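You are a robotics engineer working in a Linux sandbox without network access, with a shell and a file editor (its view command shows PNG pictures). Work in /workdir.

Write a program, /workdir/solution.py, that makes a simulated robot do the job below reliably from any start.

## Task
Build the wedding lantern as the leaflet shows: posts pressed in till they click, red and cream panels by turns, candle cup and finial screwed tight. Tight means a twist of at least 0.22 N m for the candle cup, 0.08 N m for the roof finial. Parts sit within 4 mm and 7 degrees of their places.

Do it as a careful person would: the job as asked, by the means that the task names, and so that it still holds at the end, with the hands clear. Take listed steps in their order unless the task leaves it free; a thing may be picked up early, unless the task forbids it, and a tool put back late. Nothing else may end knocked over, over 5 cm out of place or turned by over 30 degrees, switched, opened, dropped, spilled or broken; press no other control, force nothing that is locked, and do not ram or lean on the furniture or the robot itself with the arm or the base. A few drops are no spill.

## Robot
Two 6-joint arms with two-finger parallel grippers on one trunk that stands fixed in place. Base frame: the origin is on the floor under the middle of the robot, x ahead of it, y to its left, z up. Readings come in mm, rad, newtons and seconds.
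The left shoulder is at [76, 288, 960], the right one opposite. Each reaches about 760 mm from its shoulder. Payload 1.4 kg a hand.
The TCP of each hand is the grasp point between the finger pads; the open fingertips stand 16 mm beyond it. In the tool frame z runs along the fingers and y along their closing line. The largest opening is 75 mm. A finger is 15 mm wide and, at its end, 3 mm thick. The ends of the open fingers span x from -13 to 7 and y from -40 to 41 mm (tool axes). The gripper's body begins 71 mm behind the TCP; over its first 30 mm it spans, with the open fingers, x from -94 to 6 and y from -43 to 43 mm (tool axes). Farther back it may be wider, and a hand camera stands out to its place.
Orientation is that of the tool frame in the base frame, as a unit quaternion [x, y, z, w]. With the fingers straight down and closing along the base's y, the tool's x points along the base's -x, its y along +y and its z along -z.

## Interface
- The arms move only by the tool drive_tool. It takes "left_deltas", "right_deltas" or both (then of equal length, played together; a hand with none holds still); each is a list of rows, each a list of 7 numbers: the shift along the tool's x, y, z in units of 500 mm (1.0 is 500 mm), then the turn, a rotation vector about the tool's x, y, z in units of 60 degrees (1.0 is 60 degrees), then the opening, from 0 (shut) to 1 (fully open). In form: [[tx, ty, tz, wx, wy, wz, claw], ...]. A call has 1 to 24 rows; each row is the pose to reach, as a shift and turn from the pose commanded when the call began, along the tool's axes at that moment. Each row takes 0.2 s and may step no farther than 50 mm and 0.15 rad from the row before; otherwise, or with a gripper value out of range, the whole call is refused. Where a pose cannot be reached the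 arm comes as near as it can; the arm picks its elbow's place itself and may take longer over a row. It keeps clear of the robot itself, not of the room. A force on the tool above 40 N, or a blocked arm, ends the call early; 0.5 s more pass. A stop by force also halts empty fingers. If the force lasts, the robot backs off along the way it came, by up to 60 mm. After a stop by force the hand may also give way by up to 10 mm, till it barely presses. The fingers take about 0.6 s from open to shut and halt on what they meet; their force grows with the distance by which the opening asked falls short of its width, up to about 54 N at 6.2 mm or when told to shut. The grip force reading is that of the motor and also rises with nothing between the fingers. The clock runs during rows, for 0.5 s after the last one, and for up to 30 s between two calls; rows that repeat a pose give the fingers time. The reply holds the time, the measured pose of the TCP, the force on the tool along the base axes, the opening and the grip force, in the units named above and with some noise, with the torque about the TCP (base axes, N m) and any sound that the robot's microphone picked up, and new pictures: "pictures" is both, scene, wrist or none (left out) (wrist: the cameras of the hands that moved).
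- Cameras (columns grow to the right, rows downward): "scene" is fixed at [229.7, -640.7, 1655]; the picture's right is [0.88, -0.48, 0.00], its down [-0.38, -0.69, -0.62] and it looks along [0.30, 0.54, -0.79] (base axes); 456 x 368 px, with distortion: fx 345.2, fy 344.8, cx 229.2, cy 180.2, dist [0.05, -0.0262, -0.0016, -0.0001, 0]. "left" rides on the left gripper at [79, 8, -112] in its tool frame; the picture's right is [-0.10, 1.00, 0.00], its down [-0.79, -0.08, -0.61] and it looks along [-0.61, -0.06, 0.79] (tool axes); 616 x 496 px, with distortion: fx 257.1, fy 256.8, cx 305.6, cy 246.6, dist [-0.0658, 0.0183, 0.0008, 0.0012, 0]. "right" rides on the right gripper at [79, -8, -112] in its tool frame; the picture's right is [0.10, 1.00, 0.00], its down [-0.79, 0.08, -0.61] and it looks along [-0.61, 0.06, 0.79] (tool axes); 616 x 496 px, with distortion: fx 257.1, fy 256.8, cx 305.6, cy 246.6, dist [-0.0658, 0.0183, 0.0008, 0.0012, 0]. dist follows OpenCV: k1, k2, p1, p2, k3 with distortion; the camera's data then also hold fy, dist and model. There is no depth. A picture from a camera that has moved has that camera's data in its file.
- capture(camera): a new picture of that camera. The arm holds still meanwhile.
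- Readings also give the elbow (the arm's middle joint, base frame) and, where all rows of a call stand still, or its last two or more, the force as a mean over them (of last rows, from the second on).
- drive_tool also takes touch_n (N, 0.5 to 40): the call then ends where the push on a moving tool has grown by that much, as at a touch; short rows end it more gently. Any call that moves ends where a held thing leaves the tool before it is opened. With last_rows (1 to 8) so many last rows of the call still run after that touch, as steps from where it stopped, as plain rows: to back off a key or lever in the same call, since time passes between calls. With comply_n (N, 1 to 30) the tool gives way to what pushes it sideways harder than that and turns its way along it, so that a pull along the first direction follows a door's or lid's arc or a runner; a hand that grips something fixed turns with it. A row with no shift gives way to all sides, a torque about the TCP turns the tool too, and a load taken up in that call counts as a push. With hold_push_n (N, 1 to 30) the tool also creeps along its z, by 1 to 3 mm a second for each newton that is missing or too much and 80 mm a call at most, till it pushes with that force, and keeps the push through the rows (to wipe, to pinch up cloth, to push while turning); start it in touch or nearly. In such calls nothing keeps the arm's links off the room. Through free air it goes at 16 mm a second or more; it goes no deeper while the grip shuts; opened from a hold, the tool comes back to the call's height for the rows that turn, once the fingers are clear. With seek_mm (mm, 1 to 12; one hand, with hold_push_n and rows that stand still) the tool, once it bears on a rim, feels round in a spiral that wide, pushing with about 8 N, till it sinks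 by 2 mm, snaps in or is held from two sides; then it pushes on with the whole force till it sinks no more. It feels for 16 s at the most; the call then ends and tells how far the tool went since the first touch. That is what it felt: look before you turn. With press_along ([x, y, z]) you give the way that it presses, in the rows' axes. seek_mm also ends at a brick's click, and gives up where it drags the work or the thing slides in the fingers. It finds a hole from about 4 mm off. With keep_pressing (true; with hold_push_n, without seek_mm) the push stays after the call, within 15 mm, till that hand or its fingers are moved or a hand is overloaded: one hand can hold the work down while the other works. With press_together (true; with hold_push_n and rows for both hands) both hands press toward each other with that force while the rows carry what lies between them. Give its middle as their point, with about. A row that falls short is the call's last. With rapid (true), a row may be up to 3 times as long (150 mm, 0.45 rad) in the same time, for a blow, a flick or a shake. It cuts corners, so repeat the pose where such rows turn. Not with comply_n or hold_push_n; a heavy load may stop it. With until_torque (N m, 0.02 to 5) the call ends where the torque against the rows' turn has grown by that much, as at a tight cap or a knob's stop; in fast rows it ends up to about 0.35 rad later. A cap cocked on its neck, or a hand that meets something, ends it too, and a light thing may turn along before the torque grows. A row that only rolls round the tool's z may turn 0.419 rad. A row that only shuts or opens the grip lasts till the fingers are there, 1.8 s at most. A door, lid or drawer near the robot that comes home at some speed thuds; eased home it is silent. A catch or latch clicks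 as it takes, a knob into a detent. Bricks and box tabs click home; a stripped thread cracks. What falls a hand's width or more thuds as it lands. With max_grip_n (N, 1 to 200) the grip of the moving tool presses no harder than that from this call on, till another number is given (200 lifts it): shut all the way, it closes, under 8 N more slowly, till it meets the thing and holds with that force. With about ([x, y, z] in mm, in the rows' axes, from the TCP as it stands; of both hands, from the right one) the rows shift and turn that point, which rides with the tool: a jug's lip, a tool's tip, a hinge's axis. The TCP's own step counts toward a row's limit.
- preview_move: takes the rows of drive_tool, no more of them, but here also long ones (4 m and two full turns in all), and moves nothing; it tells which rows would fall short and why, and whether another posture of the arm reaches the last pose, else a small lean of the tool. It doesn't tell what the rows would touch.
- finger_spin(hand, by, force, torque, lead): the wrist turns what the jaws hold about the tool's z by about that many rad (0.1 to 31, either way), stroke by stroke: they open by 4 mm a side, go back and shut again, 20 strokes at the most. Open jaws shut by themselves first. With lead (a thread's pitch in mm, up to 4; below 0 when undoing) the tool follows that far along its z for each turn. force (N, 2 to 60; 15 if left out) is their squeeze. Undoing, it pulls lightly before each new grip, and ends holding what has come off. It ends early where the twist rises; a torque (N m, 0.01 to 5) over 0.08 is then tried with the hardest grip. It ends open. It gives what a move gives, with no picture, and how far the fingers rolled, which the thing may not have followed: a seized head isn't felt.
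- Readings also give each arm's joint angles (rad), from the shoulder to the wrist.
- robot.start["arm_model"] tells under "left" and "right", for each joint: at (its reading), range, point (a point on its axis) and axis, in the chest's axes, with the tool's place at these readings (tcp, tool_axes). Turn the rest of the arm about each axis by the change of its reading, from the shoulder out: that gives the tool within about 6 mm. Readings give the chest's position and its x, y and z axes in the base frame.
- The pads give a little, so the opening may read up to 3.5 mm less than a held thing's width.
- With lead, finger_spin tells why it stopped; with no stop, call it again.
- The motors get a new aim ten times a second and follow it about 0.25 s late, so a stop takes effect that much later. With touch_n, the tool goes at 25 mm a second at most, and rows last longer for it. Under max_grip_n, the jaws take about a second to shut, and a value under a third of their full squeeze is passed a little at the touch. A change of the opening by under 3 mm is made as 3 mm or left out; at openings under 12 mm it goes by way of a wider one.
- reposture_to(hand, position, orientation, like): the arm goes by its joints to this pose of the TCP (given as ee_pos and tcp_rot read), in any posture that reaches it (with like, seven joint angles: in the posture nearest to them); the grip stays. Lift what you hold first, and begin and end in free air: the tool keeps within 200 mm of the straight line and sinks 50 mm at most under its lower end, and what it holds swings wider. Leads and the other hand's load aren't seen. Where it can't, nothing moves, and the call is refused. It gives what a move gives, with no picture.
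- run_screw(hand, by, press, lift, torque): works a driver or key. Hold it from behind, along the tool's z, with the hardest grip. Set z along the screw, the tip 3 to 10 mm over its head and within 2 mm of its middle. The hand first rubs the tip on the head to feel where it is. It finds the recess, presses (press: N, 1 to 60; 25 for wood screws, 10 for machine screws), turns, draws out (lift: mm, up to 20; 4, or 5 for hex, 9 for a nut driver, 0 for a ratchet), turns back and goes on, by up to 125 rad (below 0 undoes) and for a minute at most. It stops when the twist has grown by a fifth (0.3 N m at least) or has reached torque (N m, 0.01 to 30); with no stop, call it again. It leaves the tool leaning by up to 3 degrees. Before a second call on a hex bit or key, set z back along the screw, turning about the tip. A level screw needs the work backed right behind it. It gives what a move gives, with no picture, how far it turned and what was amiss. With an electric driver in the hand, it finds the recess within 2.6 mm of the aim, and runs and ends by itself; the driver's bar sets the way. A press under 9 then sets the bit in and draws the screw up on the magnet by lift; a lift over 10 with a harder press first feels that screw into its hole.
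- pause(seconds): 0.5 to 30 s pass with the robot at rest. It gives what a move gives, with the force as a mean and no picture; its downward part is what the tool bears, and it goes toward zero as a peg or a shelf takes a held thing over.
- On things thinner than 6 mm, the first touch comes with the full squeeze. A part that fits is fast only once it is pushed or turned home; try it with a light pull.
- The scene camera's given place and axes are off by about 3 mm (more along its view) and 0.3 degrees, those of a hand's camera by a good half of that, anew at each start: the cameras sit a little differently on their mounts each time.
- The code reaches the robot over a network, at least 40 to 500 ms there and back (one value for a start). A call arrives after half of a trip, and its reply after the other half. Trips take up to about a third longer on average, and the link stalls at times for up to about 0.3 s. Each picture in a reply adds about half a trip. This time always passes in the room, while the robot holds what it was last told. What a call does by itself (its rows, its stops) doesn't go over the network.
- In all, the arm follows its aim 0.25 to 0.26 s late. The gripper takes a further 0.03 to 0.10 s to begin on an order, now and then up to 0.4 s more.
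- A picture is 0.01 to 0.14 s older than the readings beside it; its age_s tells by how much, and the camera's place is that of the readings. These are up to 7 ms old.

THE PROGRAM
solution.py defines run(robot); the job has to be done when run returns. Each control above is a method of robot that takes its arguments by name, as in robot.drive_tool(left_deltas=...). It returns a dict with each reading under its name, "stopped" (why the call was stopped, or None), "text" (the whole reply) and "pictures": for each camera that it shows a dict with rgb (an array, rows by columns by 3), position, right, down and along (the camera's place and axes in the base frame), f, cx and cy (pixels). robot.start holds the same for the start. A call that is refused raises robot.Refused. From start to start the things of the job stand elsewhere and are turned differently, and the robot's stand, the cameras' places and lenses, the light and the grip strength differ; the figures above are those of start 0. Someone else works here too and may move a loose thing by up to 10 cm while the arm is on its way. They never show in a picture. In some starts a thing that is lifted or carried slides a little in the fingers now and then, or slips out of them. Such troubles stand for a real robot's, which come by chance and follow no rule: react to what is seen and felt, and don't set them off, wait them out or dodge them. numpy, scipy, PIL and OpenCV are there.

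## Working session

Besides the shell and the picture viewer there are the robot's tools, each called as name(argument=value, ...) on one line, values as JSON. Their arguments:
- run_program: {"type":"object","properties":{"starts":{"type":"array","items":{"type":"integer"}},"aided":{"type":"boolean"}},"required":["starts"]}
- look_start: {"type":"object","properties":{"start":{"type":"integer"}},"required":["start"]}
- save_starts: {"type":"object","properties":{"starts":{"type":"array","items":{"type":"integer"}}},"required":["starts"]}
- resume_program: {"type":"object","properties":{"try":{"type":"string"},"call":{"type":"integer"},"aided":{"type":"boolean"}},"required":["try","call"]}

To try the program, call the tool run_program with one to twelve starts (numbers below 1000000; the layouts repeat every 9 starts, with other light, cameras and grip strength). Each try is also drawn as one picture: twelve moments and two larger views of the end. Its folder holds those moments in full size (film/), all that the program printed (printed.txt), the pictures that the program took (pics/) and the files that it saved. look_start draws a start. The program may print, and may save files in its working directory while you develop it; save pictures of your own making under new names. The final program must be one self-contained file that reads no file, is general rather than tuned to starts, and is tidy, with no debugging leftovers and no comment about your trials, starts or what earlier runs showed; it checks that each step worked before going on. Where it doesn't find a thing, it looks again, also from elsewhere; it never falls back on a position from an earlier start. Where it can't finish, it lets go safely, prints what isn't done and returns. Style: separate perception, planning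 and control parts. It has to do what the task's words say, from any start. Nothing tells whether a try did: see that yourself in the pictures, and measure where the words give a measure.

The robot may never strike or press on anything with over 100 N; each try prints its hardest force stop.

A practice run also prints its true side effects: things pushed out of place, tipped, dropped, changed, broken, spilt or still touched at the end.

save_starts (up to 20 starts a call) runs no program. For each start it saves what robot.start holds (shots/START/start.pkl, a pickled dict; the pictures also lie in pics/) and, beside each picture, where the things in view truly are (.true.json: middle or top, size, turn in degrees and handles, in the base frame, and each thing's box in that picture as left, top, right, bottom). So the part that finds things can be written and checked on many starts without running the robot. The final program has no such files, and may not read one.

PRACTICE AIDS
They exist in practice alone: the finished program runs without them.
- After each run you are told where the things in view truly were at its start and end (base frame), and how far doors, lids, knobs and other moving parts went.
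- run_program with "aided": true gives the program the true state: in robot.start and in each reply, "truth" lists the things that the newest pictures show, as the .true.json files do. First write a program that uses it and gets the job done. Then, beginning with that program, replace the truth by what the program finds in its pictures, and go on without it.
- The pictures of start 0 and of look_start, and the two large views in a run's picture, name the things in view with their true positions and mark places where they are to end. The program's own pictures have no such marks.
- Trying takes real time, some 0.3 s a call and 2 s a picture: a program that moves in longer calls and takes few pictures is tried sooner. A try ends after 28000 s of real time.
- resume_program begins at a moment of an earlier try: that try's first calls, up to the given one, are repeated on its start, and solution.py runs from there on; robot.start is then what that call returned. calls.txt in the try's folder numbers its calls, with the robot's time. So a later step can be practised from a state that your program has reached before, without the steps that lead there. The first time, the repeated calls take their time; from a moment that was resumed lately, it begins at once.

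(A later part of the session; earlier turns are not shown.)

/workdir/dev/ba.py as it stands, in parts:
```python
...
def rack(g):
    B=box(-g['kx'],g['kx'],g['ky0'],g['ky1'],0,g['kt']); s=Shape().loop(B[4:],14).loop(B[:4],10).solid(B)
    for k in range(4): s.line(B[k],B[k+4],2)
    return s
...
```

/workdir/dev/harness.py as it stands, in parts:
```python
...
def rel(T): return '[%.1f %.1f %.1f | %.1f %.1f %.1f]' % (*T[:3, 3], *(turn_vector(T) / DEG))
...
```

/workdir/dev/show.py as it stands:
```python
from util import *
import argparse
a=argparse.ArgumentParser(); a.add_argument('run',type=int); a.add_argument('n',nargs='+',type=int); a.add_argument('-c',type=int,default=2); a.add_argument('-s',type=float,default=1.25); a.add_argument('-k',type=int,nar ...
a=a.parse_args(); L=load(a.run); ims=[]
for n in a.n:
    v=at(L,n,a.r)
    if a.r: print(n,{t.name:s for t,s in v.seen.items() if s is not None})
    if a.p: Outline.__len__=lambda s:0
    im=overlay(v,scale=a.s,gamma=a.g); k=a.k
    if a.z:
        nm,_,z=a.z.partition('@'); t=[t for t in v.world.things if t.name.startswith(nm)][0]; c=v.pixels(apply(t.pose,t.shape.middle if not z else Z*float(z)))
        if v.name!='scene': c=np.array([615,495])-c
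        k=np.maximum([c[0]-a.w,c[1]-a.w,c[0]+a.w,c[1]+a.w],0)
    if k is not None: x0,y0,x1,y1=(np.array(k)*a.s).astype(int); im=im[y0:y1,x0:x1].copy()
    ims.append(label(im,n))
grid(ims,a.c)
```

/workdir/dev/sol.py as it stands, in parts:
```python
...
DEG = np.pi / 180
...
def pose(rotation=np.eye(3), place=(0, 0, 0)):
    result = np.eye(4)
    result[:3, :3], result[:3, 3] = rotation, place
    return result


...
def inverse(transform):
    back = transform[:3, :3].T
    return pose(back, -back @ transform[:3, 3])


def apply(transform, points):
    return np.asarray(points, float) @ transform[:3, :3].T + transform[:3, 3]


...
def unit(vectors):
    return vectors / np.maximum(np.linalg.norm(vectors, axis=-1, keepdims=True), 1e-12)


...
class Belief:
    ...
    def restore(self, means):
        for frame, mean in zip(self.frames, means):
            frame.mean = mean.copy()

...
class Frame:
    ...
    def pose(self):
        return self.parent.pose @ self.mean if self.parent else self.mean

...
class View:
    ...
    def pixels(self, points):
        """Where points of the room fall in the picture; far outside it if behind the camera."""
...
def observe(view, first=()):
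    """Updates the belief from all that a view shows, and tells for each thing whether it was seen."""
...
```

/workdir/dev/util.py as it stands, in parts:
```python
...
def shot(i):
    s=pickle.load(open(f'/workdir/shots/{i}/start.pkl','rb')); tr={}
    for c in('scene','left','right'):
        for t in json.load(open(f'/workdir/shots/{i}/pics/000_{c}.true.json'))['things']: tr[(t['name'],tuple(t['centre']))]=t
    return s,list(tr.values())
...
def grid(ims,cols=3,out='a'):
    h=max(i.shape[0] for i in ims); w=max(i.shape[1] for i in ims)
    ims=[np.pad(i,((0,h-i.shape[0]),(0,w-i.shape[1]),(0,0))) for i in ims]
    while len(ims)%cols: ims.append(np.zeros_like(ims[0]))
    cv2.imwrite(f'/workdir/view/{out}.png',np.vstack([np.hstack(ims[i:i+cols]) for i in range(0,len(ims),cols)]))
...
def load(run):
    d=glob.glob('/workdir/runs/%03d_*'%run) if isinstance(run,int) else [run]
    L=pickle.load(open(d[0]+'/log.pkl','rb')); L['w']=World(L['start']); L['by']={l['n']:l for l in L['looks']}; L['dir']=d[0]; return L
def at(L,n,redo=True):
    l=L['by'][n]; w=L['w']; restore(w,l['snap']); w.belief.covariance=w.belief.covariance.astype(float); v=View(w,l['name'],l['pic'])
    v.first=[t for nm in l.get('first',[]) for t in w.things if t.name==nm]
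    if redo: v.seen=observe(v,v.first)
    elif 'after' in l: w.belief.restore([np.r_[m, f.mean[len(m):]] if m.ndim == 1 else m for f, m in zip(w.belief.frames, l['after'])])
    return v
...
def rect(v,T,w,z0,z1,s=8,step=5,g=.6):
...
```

View /workdir/view/a.png

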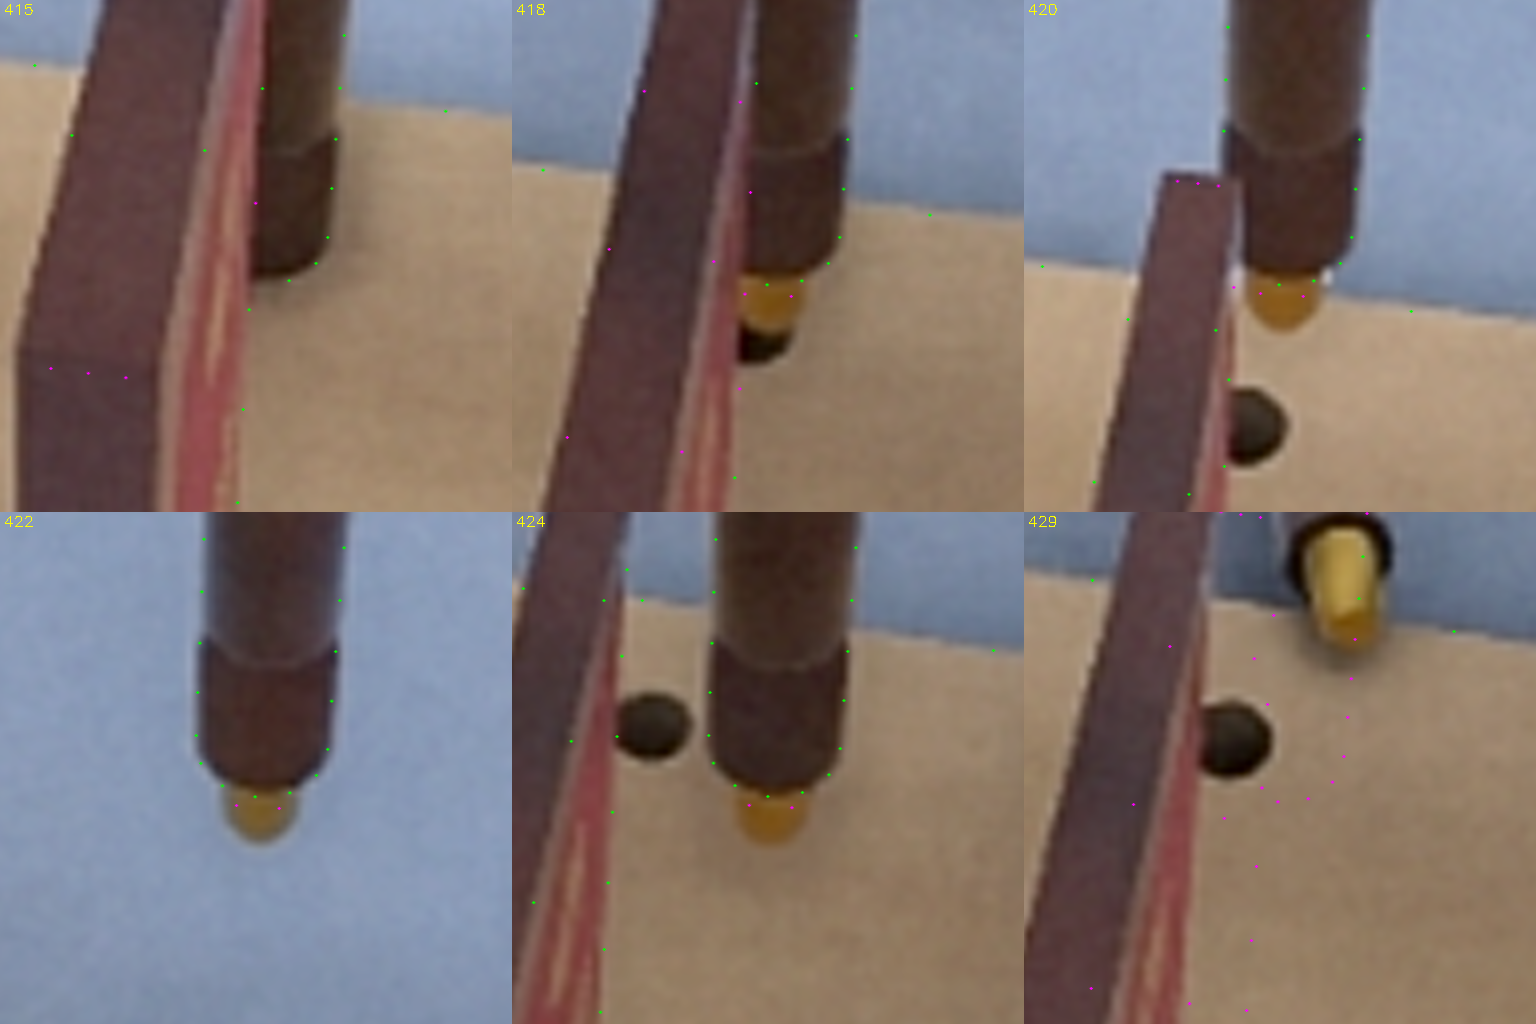

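```bash
cd /workdir/dev; python3 - <<'E'
from util import *
s,tr=shot(0)
for t in tr: print({k:v for k,v in t.items() if k not in('box',)})
L=load(17)
for t in L['by'][404]['truth']: print(t)
E
python3 show.py 17 404 406 -s 1.5 -p
```

```text
{'name': 'lantern deck', 'centre': [533.0, 154.0, 756.0], 'size': [148.0, 128.0, 33.0], 'yaw': -98.0, 'tilt': 0, 'foot_top_z': [740.0, 773.0]}
{'name': 'battery candle', 'centre': [460.0, -56.0, 768.0], 'size': [31.0, 31.0, 57.0], 'yaw': -119.0, 'tilt': 0, 'foot_top_z': [740.0, 797.0]}
{'name': 'wedding panel', 'centre': [477.0, -225.0, 803.0], 'size': [5.0, 40.0, 116.0], 'yaw': -90.0, 'tilt': 0, 'foot_top_z': [745.0, 861.0]}
{'name': 'blossom panel', 'centre': [476.0, -387.0, 803.0], 'size': [5.0, 40.0, 116.0], 'yaw': -90.0, 'tilt': 0, 'foot_top_z': [745.0, 861.0]}
{'name': 'wedding panel', 'centre': [477.0, -279.0, 803.0], 'size': [5.0, 40.0, 116.0], 'yaw': -90.0, 'tilt': 0, 'foot_top_z': [745.0, 861.0]}
{'name': 'blossom panel', 'centre': [476.0, -441.0, 803.0], 'size': [5.0, 40.0, 116.0], 'yaw': -90.0, 'tilt': 0, 'foot_top_z': [745.0, 861.0]}
{'name': 'wedding panel', 'centre': [476.0, -333.0, 803.0], 'size': [5.0, 40.0, 116.0], 'yaw': -90.0, 'tilt': 0, 'foot_top_z': [745.0, 861.0]}
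{'name': 'blossom panel', 'centre': [475.0, -495.0, 803.0], 'size': [5.0, 40.0, 116.0], 'yaw': -90.0, 'tilt': 0, 'foot_top_z': [745.0, 861.0]}
{'name': 'lantern crown', 'centre': [661.0, 361.0, 748.0], 'size': [148.0, 128.0, 16.0], 'yaw': -98.0, 'tilt': 0, 'foot_top_z': [740.0, 756.0]}
{'name': 'lantern roof', 'centre': [696.0, 180.0, 772.0], 'size': [168.0, 146.0, 64.0], 'yaw': -96.0, 'tilt': 0, 'foot_top_z': [740.0, 804.0]}
{'name': 'candle cup', 'centre': [493.0, 36.0, 754.0], 'size': [40.0, 40.0, 29.0], 'yaw': -108.0, 'tilt': 0, 'foot_top_z': [740.0, 769.0]}
{'name': 'lantern post', 'centre': [548.0, -226.0, 818.0], 'size': [13.0, 13.0, 128.0], 'yaw': -90.0, 'tilt': 0, 'foot_top_z': [754.0, 882.0]}
{'name': 'lantern post', 'centre': [548.0, -280.0, 818.0], 'size': [13.0, 13.0, 128.0], 'yaw': -90.0, 'tilt': 0, 'foot_top_z': [754.0, 882.0]}
{'name': 'lantern post', 'centre': [547.0, -334.0, 818.0], 'size': [13.0, 13.0, 128.0], 'yaw': -90.0, 'tilt': 0, 'foot_top_z': [754.0, 882.0]}
{'name': 'lantern post', 'centre': [547.0, -388.0, 818.0], 'size': [13.0, 13.0, 128.0], 'yaw': -90.0, 'tilt': 0, 'foot_top_z': [754.0, 882.0]}
{'name': 'lantern post', 'centre': [547.0, -442.0, 818.0], 'size': [13.0, 13.0, 128.0], 'yaw': -90.0, 'tilt': 0, 'foot_top_z': [754.0, 882.0]}
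{'name': 'lantern deck', 'centre': [504.0, -76.0, 786.0], 'size': [148.0, 128.0, 33.0], 'yaw': -95.0, 'tilt': 0, 'foot_top_z': [770.0, 803.0]}
{'name': 'battery candle', 'centre': [505.0, -76.0, 846.0], 'size': [31.0, 31.0, 57.0], 'yaw': -120.0, 'tilt': 0, 'foot_top_z': [818.0, 875.0]}
{'name': 'blossom panel', 'centre': [476.0, -387.0, 803.0], 'size': [5.0, 40.0, 116.0], 'yaw': -90.0, 'tilt': 0, 'foot_top_z': [745.0, 861.0]}
{'name': 'wedding panel', 'centre': [477.0, -279.0, 803.0], 'size': [5.0, 40.0, 116.0], 'yaw': -90.0, 'tilt': 0, 'foot_top_z': [745.0, 861.0]}
{'name': 'blossom panel', 'centre': [476.0, -441.0, 803.0], 'size': [5.0, 40.0, 116.0], 'yaw': -90.0, 'tilt': 0, 'foot_top_z': [745.0, 861.0]}
{'name': 'wedding panel', 'centre': [476.0, -333.0, 803.0], 'size': [5.0, 40.0, 116.0], 'yaw': -90.0, 'tilt': 0, 'foot_top_z': [745.0, 861.0]}
{'name': 'blossom panel', 'centre': [475.0, -495.0, 803.0], 'size': [5.0, 40.0, 116.0], 'yaw': -90.0, 'tilt': 0, 'foot_top_z': [745.0, 861.0]}
{'name': 'lantern crown', 'centre': [661.0, 361.0, 748.0], 'size': [148.0, 128.0, 16.0], 'yaw': -98.0, 'tilt': 0, 'foot_top_z': [740.0, 756.0]}
{'name': 'lantern roof', 'centre': [696.0, 180.0, 772.0], 'size': [168.0, 146.0, 64.0], 'yaw': -96.0, 'tilt': 0, 'foot_top_z': [740.0, 804.0]}
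{'name': 'candle cup', 'centre': [504.0, -76.0, 817.0], 'size': [40.0, 40.0, 29.0], 'yaw': -111.0, 'tilt': 0, 'foot_top_z': [803.0, 832.0]}
{'name': 'lantern post', 'centre': [635.0, -11.0, 747.0], 'size': [13.0, 13.0, 128.0], 'yaw': -62.0, 'tilt': 90, 'foot_top_z': [739.0, 754.0]}
{'name': 'lantern post', 'centre': [570.0, 58.0, 747.0], 'size': [13.0, 13.0, 128.0], 'yaw': -35.0, 'tilt': 90, 'foot_top_z': [738.0, 755.0]}
{'name': 'lantern post', 'centre': [547.0, -334.0, 818.0], 'size': [13.0, 13.0, 128.0], 'yaw': -90.0, 'tilt': 0, 'foot_top_z': [754.0, 882.0]}
{'name': 'lantern post', 'centre': [547.0, -388.0, 818.0], 'size': [13.0, 13.0, 128.0], 'yaw': -90.0, 'tilt': 0, 'foot_top_z': [754.0, 882.0]}
{'name': 'lantern post', 'centre': [547.0, -442.0, 818.0], 'size': [13.0, 13.0, 128.0], 'yaw': -90.0, 'tilt': 0, 'foot_top_z': [754.0, 882.0]}
{'name': 'lantern post', 'centre': [546.0, -496.0, 818.0], 'size': [13.0, 13.0, 128.0], 'yaw': -90.0, 'tilt': 0, 'foot_top_z': [754.0, 882.0]}
```

View /workdir/view/a.png

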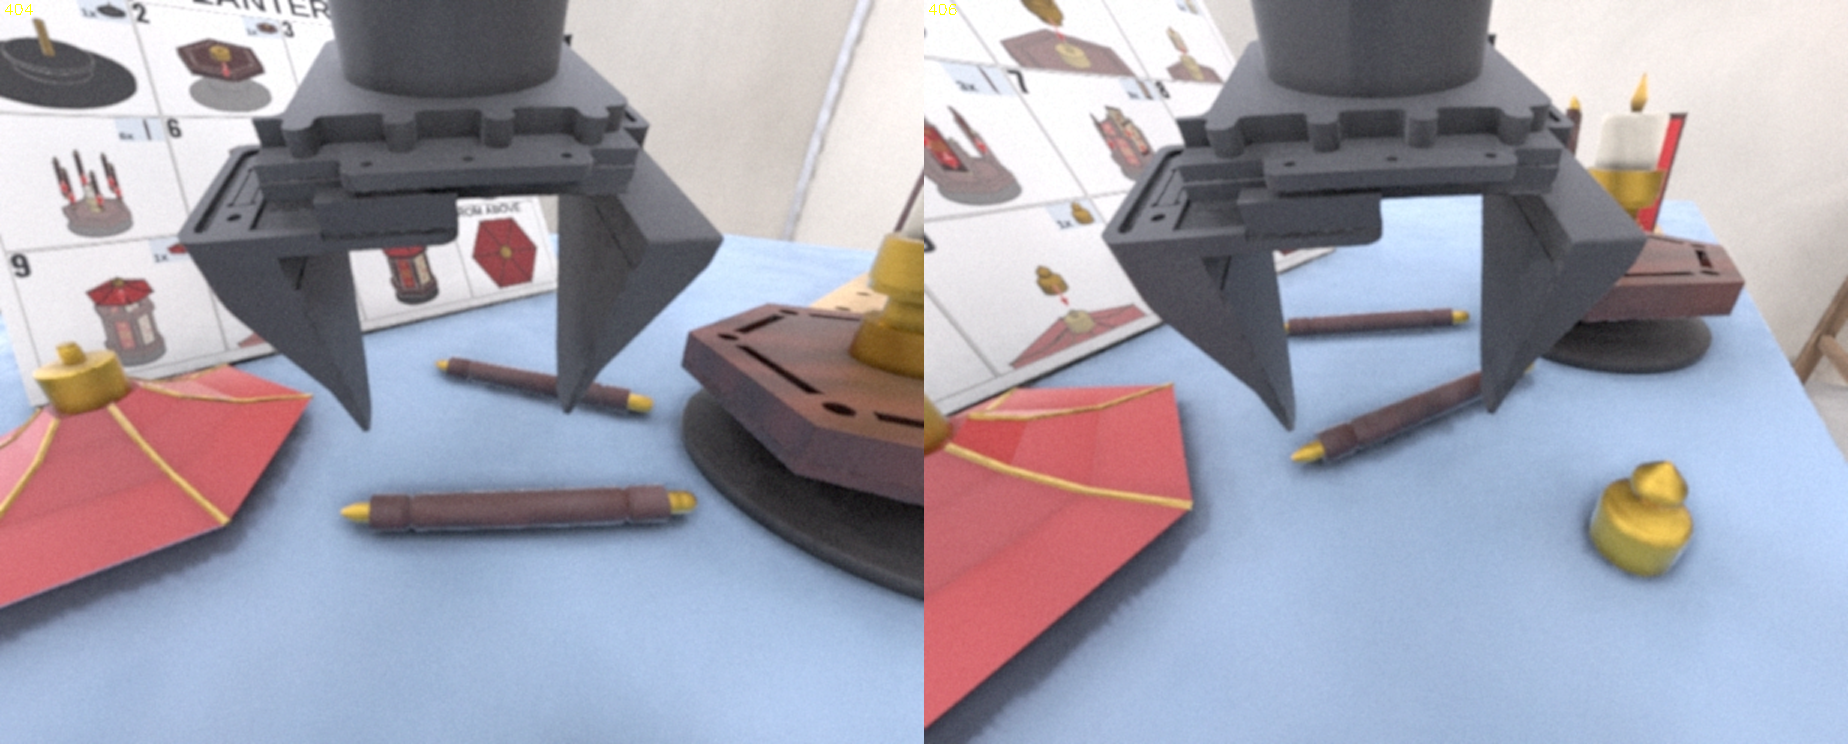

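```bash
cd /workdir/dev; cat > t.py <<'E'
from util import *
from scipy.optimize import least_squares
L=load(17); v=at(L,404); w=v.world
# tips in the flipped 1.5x picture
pt=lambda x,y: np.array([615-((x+.5)/1.5-.5),495-((y+.5)/1.5-.5)])
def ground(px,z):
    f=lambda p: v.pixels(np.r_[p,z])-px
    return np.r_[least_squares(f,[570,60]).x,z]
a,b=ground(pt(696,502),746.3),ground(pt(340,513),746.3); print(a,b,np.linalg.norm(a-b))
zz=unit(b-a); R=np.c_[np.cross(Z,zz),Z,zz]; T=pose(R,a)
ims=[rect(v,T,12,-6,36,s=20,step=2,g=1),rect(v,T,12,94,136,s=20,step=2,g=1)]
v=at(L,422); p=v.world.posts[2]
ims.append(rect(v,p.pose,12,-14,28,s=20,step=2,g=.7)); ims.append(rect(v,p.pose,12,94,136,s=20,step=2,g=.5))
e=apply(inverse(p.pose),v.camera.place); print(e)
grid(ims,4)
E
python3 t.py
```

```text
[520.86   5.33 746.3 ] [595.99 111.37 746.3 ] 129.95539036775799
[   6.69 -135.64  167.17]
```

View /workdir/view/a.png

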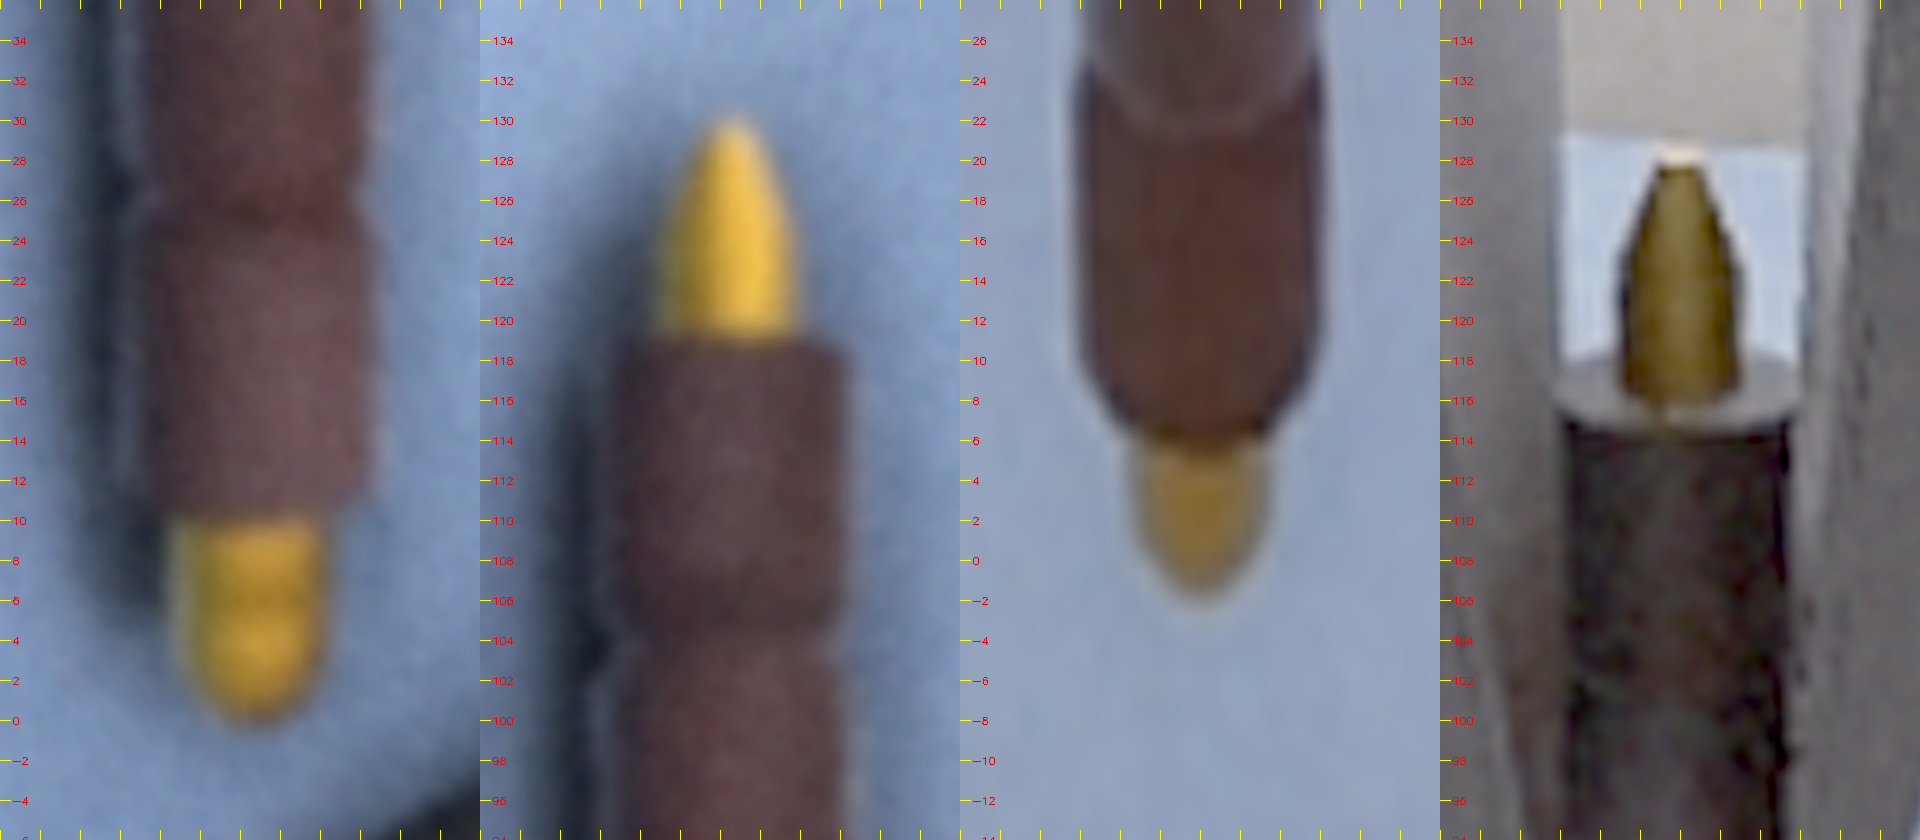

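```bash
cd /workdir/dev; python3 show.py 17 436 438 441 443 445 447 -s 1.25 -k 100 130 516 496 -c 3
```

```text
(no output)
```

View /workdir/view/a.png

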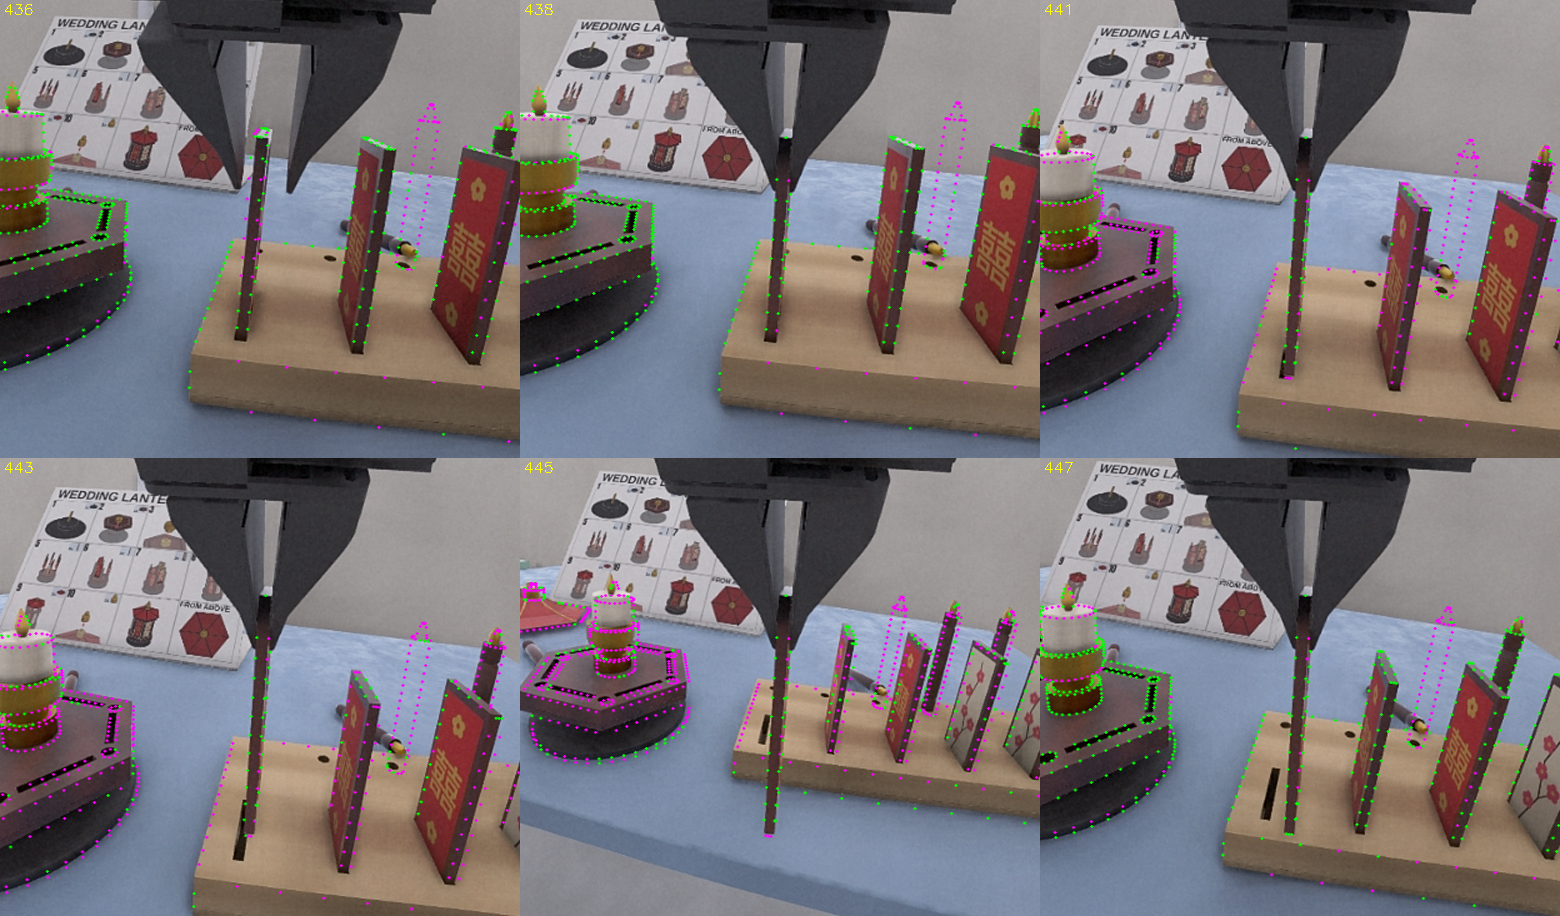

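```bash
cd /workdir/dev; cat > t.py <<'E'
from util import *
L=load(17)
for n in (415,418,420,422,424,438,441,443,445,447):
    v=at(L,n,False); w=v.world; a=w.arms['right']
    if 'after' in L['by'][n]: v=at(L,n,False); l=L['by'][n]; restore(w,l['snap']); w.belief.covariance=w.belief.covariance.astype(float)
    before=inverse(w.rack.pose)@a.pose
    observe(v); print(n,a.reading[:3,3],a.angles/DEG,'before',rel(before)[:22],'after',rel(inverse(w.rack.pose)@a.pose)[:22],'slack %.2f play %.2f'%(a.mean[25]/DEG,a.mean[24]/DEG))
E
python3 t.py; python3 show.py 17 441 443 445 -s 8 -k 270 400 340 450 -c 3
```

```text
415 [ 535.5 -337.6  867.9] [-4.58 29.85 95.96 21.8  88.37 -5.54] before [-25.6 33.5 120.9 | -1 after [-26.5 33.5 121.0 | -1 slack 0.26 play 0.21
418 [ 533.1 -338.1  887.5] [-4.64 28.56 92.85 27.14 88.39 -5.73] before [-25.7 31.0 141.0 | -1 after [-25.3 31.4 140.1 | -1 slack 0.21 play 0.21
420 [ 532.7 -338.9  905.7] [-4.63 27.94 89.25 32.06 88.67 -5.81] before [-24.3 30.5 159.4 | -1 after [-24.5 30.8 158.6 | -1 slack 0.17 play 0.21
422 [ 584.2 -342.3  899.9] [-3.87 43.39 64.67 44.24 90.63 -6.5 ] before [-18.4 80.7 152.5 | -1 after [-18.8 81.1 153.8 | -1 slack -0.16 play 0.21
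424 [ 521.9 -345.6  899.7] [-4.67 28.92 88.07 35.83 90.82 -7.11] before [-17.2 19.6 154.0 | -1 after [-17.8 19.8 153.2 | -1 slack 0.18 play 0.21
438 [ 463.9 -222.9  860.1] [ 13.93  11.98 131.36  -9.24 100.18   9.24] before [-133.8 -38.5 110.5 |  after [-134.9 -38.7 110.6 |  slack 0.01 play 0.21
441 [ 461.7 -223.6  885.7] [ 13.89   8.27 127.92  -0.96 100.08   9.11] before [-134.4 -40.7 137.0 |  after [-133.9 -41.1 136.0 |  slack 0.02 play 0.21
443 [ 461.  -224.1  903.3] [ 13.97   6.46 124.86   4.82 100.37   9.04] before [-133.3 -41.2 155.1 |  after [-132.6 -41.5 153.8 |  slack -0.10 play 0.21
445 [ 376.2 -228.2  902.1] [ 18.18  -9.54 138.58  11.32 103.57  11.55] before [-127.4 -125.8 156.4 | after [-126.2 -125.6 153.8 | slack -0.15 play 0.21
447 [ 449.8 -231.1  898.2] [ 13.82   6.4  124.21   9.2  101.21   8.12] before [-126.2 -52.0 151.4 |  after [-126.6 -53.2 149.5 |  slack 0.11 play 0.21
```

View /workdir/view/a.png

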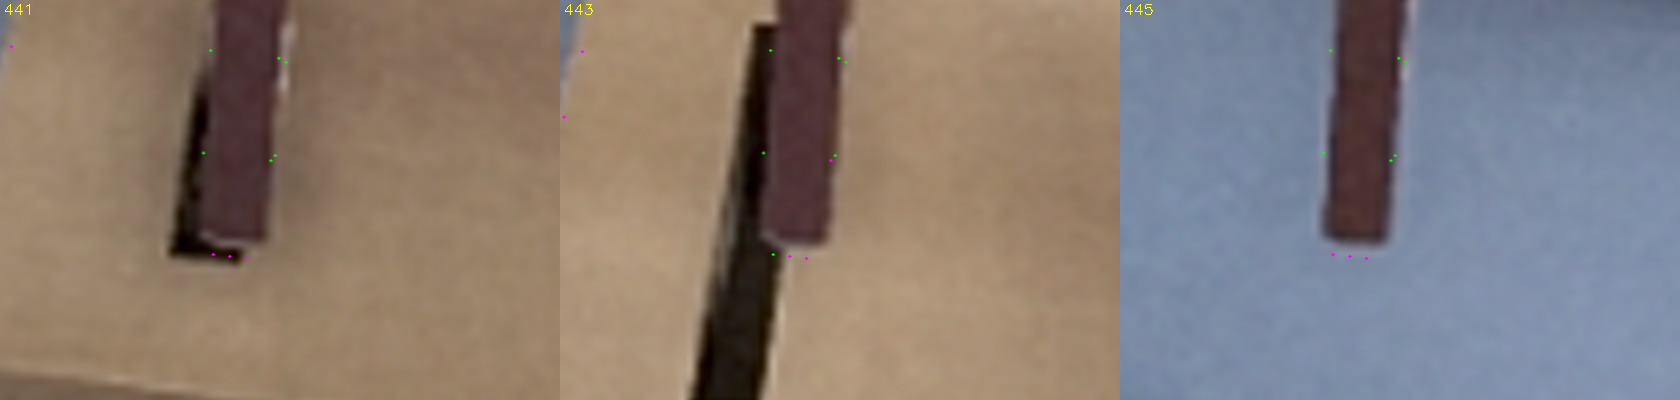

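```bash
cd /workdir; ls runs/011_start0; for r in 009 010 011 013 015 016; do echo "--- $r"; f=$(ls runs/${r}_*/*.py 2>/dev/null | head -1); [ -n "$f" ] && sed -n '/^def tr(/,$p' $f | cut -c1-330; done; grep -l reposture runs/*/calls.txt
```

```text
calls.txt
cp_tight.pkl
film
film.png
log.pkl
pics
printed.txt
solution.py
--- 009
--- 010
--- 011
def tr(h, *names): return [(t['name'], t['centre'], t['yaw']) for t in h.reply.get('truth', []) if any(n in t['name'] for n in names)]
def script(robot):
    b = begin(robot, (10, 'near')); w = b.world; h = b.hands['right']
    cs = lambda: w.deck.pose @ level(0, 0, HUB_TOP)
    B = bearing('right', w.deck.place); up = .3
    def tl(a, dz=0): return grip_pose(w.cup.place * [1, 1, 0] + Z * (cs()[2, 3] + up + 21 + dz), B + a * DEG, 30 * DEG)
    for a in range(36, -45, -4):
        h.slide(tl(a)); lag = turn_vector(h.arm.reading @ inverse(h.aim)) / DEG
        print(a, 'M', h.reply['right_moment'], 'F', h.force(), 'lag', lag, 'q', (h.arm.angles - joint_angles('right', h.aim)) / DEG)
        if lag[2] > 2.7: break
    h.set_opening(52); h.trim = np.eye(4); h.slide(tl(0)); h.look(w.deck, w.cup); h.settle(tl(0)); h.look(w.deck, w.cup); h.settle(tl(0)); h.set_opening(0); print(tr(h, 'deck'))
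    K = np.array([200, 200, 200, 10, 10, 10.]); r0 = h.arm.reading; q0 = h.arm.angles
    for f in (0, 5, 10, 15, 20, 25, 10, 0, -5, -8, 0):
        aim, tq = loaded(h, r0, -Z * f, r0[:3, 3], K)
        h.drive([between(h.aim, aim, s) for s in (.33, .66, 1, 1, 1)])
        print(f, 'tq', tq, 'F', h.force(), 'M', h.reply['right_moment'], 'lag', np.round((joint_angles('right', h.aim) - h.arm.angles) / DEG, 2).tolist(), 'moved', np.round((h.arm.angles - q0) / DEG, 2).tolist(), (h.arm.reading - r0)[:3, 3])
        if f in (15, 25, -8): h.look(w.deck, w.cup); print(tr(h, 'deck'))
    h.set_opening(52); h.look(w.deck, w.cup); print(tr(h, 'deck'))
    checkpoint(b, 'tight')
--- 013
def tr(h, *names): return [(t['name'], t['centre'], t['yaw']) for t in h.reply.get('truth', []) if any(n in t['name'] for n in names)]
def script(robot):
    b = begin(robot, (11, 'tight')); w = b.world; h = b.hands['right']
    b.table = Table(View(World(START), "scene", START["pictures"]["scene"])); b.site = plan_site(w, b.table); print(b.site)
    w.foot.loosen(spread(0,0,2,0)); w.deck.attach(None); w.foot.put(None, level(*w.deck.place[:2], TABLE_Z), spread(.1,0,2,.2)); w.deck.put(w.foot, level(0,0,30,yaw_of(w.deck.pose)), spread(.2,.5,.2,.2)); h.arm.allow_for_contact(); h.slide(shifted(h.arm.pose, Z * 30), 8); h.look(w.deck)
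    print('CANDLE'); b.install(w.candle, CANDLE, w.cup, level(z=CUP_FLOOR)); print(tr(h, 'candle'))
    checkpoint(b, 'candle')
    print('ASIDE'); b.set_aside(w.finial, FINIAL, 'right')
    checkpoint(b, 'aside')
    print('DRAG'); b.draw_near(); print(tr(h, 'deck'), rel(w.deck.pose))
    checkpoint(b, 'near')
    order = sorted(range(6), key=lambda i: -reach('right', (w.deck.pose @ hole_pose(i))[:3, 3]))
    print('POST'); b.install(w.posts[0], POST, w.deck, hole_pose(order[0]), ['right']); print(h.pressed['text']); print(tr(h, 'post'))
    checkpoint(b, 'post')
--- 015
def tr(h, *names): return [(t['name'], t['centre'], t['yaw']) for t in h.reply.get('truth', []) if any(n in t['name'] for n in names)]
def script(robot):
    b = begin(robot, (14, 'aside')); w = b.world; h = b.hands['right']
    print('DRAG'); b.draw_near(); print(tr(h, 'deck'), rel(w.deck.pose))
    checkpoint(b, 'near')
    order = sorted(range(6), key=lambda i: -reach('right', (w.deck.pose @ hole_pose(i))[:3, 3]))
    print('POST'); b.install(w.posts[0], POST, w.deck, hole_pose(order[0]), ['right']); print(h.pressed['text']); print(tr(h, 'post'))
    checkpoint(b, 'post')
--- 016
def tr(h, *names): return [(t['name'], t['centre'], t['yaw']) for t in h.reply.get('truth', []) if any(n in t['name'] for n in names)]
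def script(robot):
    b = begin(robot, (15, 'near')); w = b.world; h = b.hands['right']
    order = sorted(range(6), key=lambda i: -reach('right', (w.deck.pose @ hole_pose(i))[:3, 3]))
    for k in range(2):
        print('POST'); b.install(w.posts[k], POST, w.deck, hole_pose(order[k]), ['right']); print(h.pressed['text'].split('right_ee_pos')[1]); print(tr(h, 'post'))
        checkpoint(b, 'post%d' % k)
```

```bash
cd /workdir; grep -v "stops so far" runs/011_start0/printed.txt | cut -c1-200 | tail -32; grep -n "#3[0-9][0-9] drive" runs/016_start0/printed.txt | grep -v "None \['stops so far" | cut -c1-400
```

```text
36 M [0.0, 0.35, 0.3] F [10.4  3.4  1. ] lag [-0.2 -0.2  1.2] q [ 0.1 -0.3  0.6 -0.2 -0.3 -1.1]
32 M [0.06, 0.49, 0.39] F [11.4  3.3 -0.3] lag [-0.2 -0.2  1.8] q [ 0.1 -0.2  0.5  0.1 -0.6 -1.6]
28 M [-0.15, 0.14, 0.43] F [8.6 1.8 0.9] lag [-0.2 -0.1  2.4] q [-0.  -0.1  0.4  0.3 -1.  -2.3]
24 M [-0.16, 0.03, 0.49] F [4.7 0.4 0.3] lag [-0.4  0.   3.3] q [-0.   0.   0.3  0.5 -1.4 -3.1]
  look #232 right deck True n197 a0.95 d[-4.9  3.3 -1.9] candle cup True n100 a0.88 d[-4.6  3.4 -2. ] seen 4 missed [] 0.3s
  look #237 right deck True n195 a0.97 d[-1.5  2.6 -0.5] candle cup True n100 a0.90 d[-1.5  2.6 -0.5] seen 4 missed [] 0.2s
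[('lantern deck', [600.0, -67.0, 786.0], -93.0)]
0 tq [0. 0. 0. 0. 0. 0.] F [3.5 2.1 1.5] M [-0.06, -0.05, 0.03] lag [-0.03, 0.25, -0.54, 0.53, 0.04, -0.05] moved [0.03, -0.25, 0.54, -0.53, -0.04, 0.05] [-0.1  0.5  0.1]
5 tq [ 0.   2.8  1.7  0.5 -0.   0. ] F [1.8 0.  7.7] M [0.2, -0.08, 0.1] lag [0.04, 0.5, 0.66, 2.51, 0.25, 0.18] moved [-0.04, 0.31, -0.17, 0.2, -0.25, -0.17] [-0.7 -0.1 -2.4]
10 tq [ 0.   5.7  3.4  0.9 -0.   0. ] F [ 1.8  0.  15.3] M [0.09, -0.05, 0.12] lag [0.03, 1.35, 0.55, 5.3, 0.36, 0.23] moved [-0.03, 0.27, 0.43, 0.12, -0.36, -0.22] [-3.  -0.7 -5.4]
15 tq [ 0.   8.5  5.2  1.4 -0.   0. ] F [ 1.3  1.  21.4] M [-0.06, -0.03, 0.13] lag [0.02, 2.04, 0.51, 8.08, 0.38, 0.3] moved [-0.02, 0.39, 0.97, 0.05, -0.38, -0.3] [-5.4 -1.6 -9.7]
  look #247 right deck False n182 a0.18 d[2.  2.6 2.3] candle cup True n87 a0.58 d[1.8 2.4 2.3] seen 1 missed ['deck', 'foot', 'roof'] 0.2s
[('lantern deck', [600.0, -67.0, 786.0], -93.0)]
20 tq [ 0.  11.3  6.9  1.9 -0.   0. ] F [ 4.   1.  26.8] M [-0.04, 0.02, 0.11] lag [-0.08, 2.39, 0.73, 10.88, 0.28, 0.45] moved [0.08, 0.85, 1.24, -0.05, -0.29, -0.44] [ -7.4  -1.9 -15.6]
25 tq [ 0.  14.1  8.6  2.4 -0.   0. ] F [ 3.8  1.4 32.6] M [-0.01, -0.17, 0.06] lag [0.07, 3.2, 0.43, 14.18, 0.54, 0.64] moved [-0.07, 0.85, 2.03, -0.63, -0.55, -0.63] [ -8.4  -3.3 -19.3]
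  look #250 right deck False n179 a0.19 d[0. 0. 0.] candle cup False n89 a0.46 d[0. 0. 0.] seen 0 missed ['deck', 'candle cup', 'foot', 'roof'] 0.2s
[('lantern deck', [600.0, -67.0, 786.0], -93.0)]
10 tq [ 0.   5.7  3.4  0.9 -0.   0. ] F [-3.4 -1.9 12.8] M [0.18, -0.14, 0.21] lag [-0.05, 1.17, 0.86, 5.04, 0.39, 0.74] moved [0.05, 0.45, 0.12, 0.37, -0.4, -0.74] [-3.2 -0.2 -5.8]
0 tq [0. 0. 0. 0. 0. 0.] F [3.6 1.7 0.9] M [-0.14, -0.01, 0.13] lag [-0.02, 0.22, -0.54, 0.47, 0.31, 0.76] moved [0.02, -0.22, 0.54, -0.47, -0.31, -0.76] [-0.4  0.4 -0.3]
-5 tq [ 0.  -2.8 -1.7 -0.5  0.  -0. ] F [ 5.6  2.1 -5.9] M [-0.05, -0.04, 0.09] lag [0.03, -0.16, -1.46, -1.67, 0.24, 0.86] moved [-0.03, -0.65, 0.97, -1.04, -0.24, -0.86] [1.  0.1 2.3]
-8 tq [ 0.  -4.5 -2.8 -0.8  0.  -0. ] F [ -6.6  -2.3 -14.5] M [0.1, -0.24, 0.06] lag [0.05, -0.96, -0.75, -4.23, 0.26, 0.72] moved [-0.05, -0.33, -0.04, -0.1, -0.25, -0.73] [1.3 0.2 3.7]
  look #255 right deck True n195 a0.91 d[-1.5  0.5  1.6] candle cup True n83 a0.94 d[-1.5  0.6  1.6] seen 4 missed [] 0.2s
[('lantern deck', [600.0, -67.0, 786.0], -93.0)]
0 tq [0. 0. 0. 0. 0. 0.] F [5.5 2.6 2.5] M [-0.04, -0.03, 0.07] lag [-0.02, 0.31, -0.78, 0.72, 0.29, 0.76] moved [0.02, -0.31, 0.78, -0.72, -0.29, -0.76] [-0.3  0.4 -0.4]
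  look #258 right deck True n196 a0.94 d[-2.6  0.4 -3.6] candle cup True n100 a0.93 d[-2.3  0.6 -3.6] seen 4 missed [] 0.2s
[('lantern deck', [600.0, -67.0, 786.0], -93.0)]
== checkpoint tight call 258 t 0.0 357.4
20:   #375 drive_tool None ['heard: thud']
48:   #394 drive_tool stopped in row 7 (right hand): the force on the tool passed its limit at 42 N (the readings are from after the stop); the commanded pose is now the measured one ['stops so far: 1, the hardest at 42 N', 'stopped in row 7 (right hand): the force on the tool passed its limit at 42 N (the readings are from after the stop); the commanded pose is now the measured one']
```

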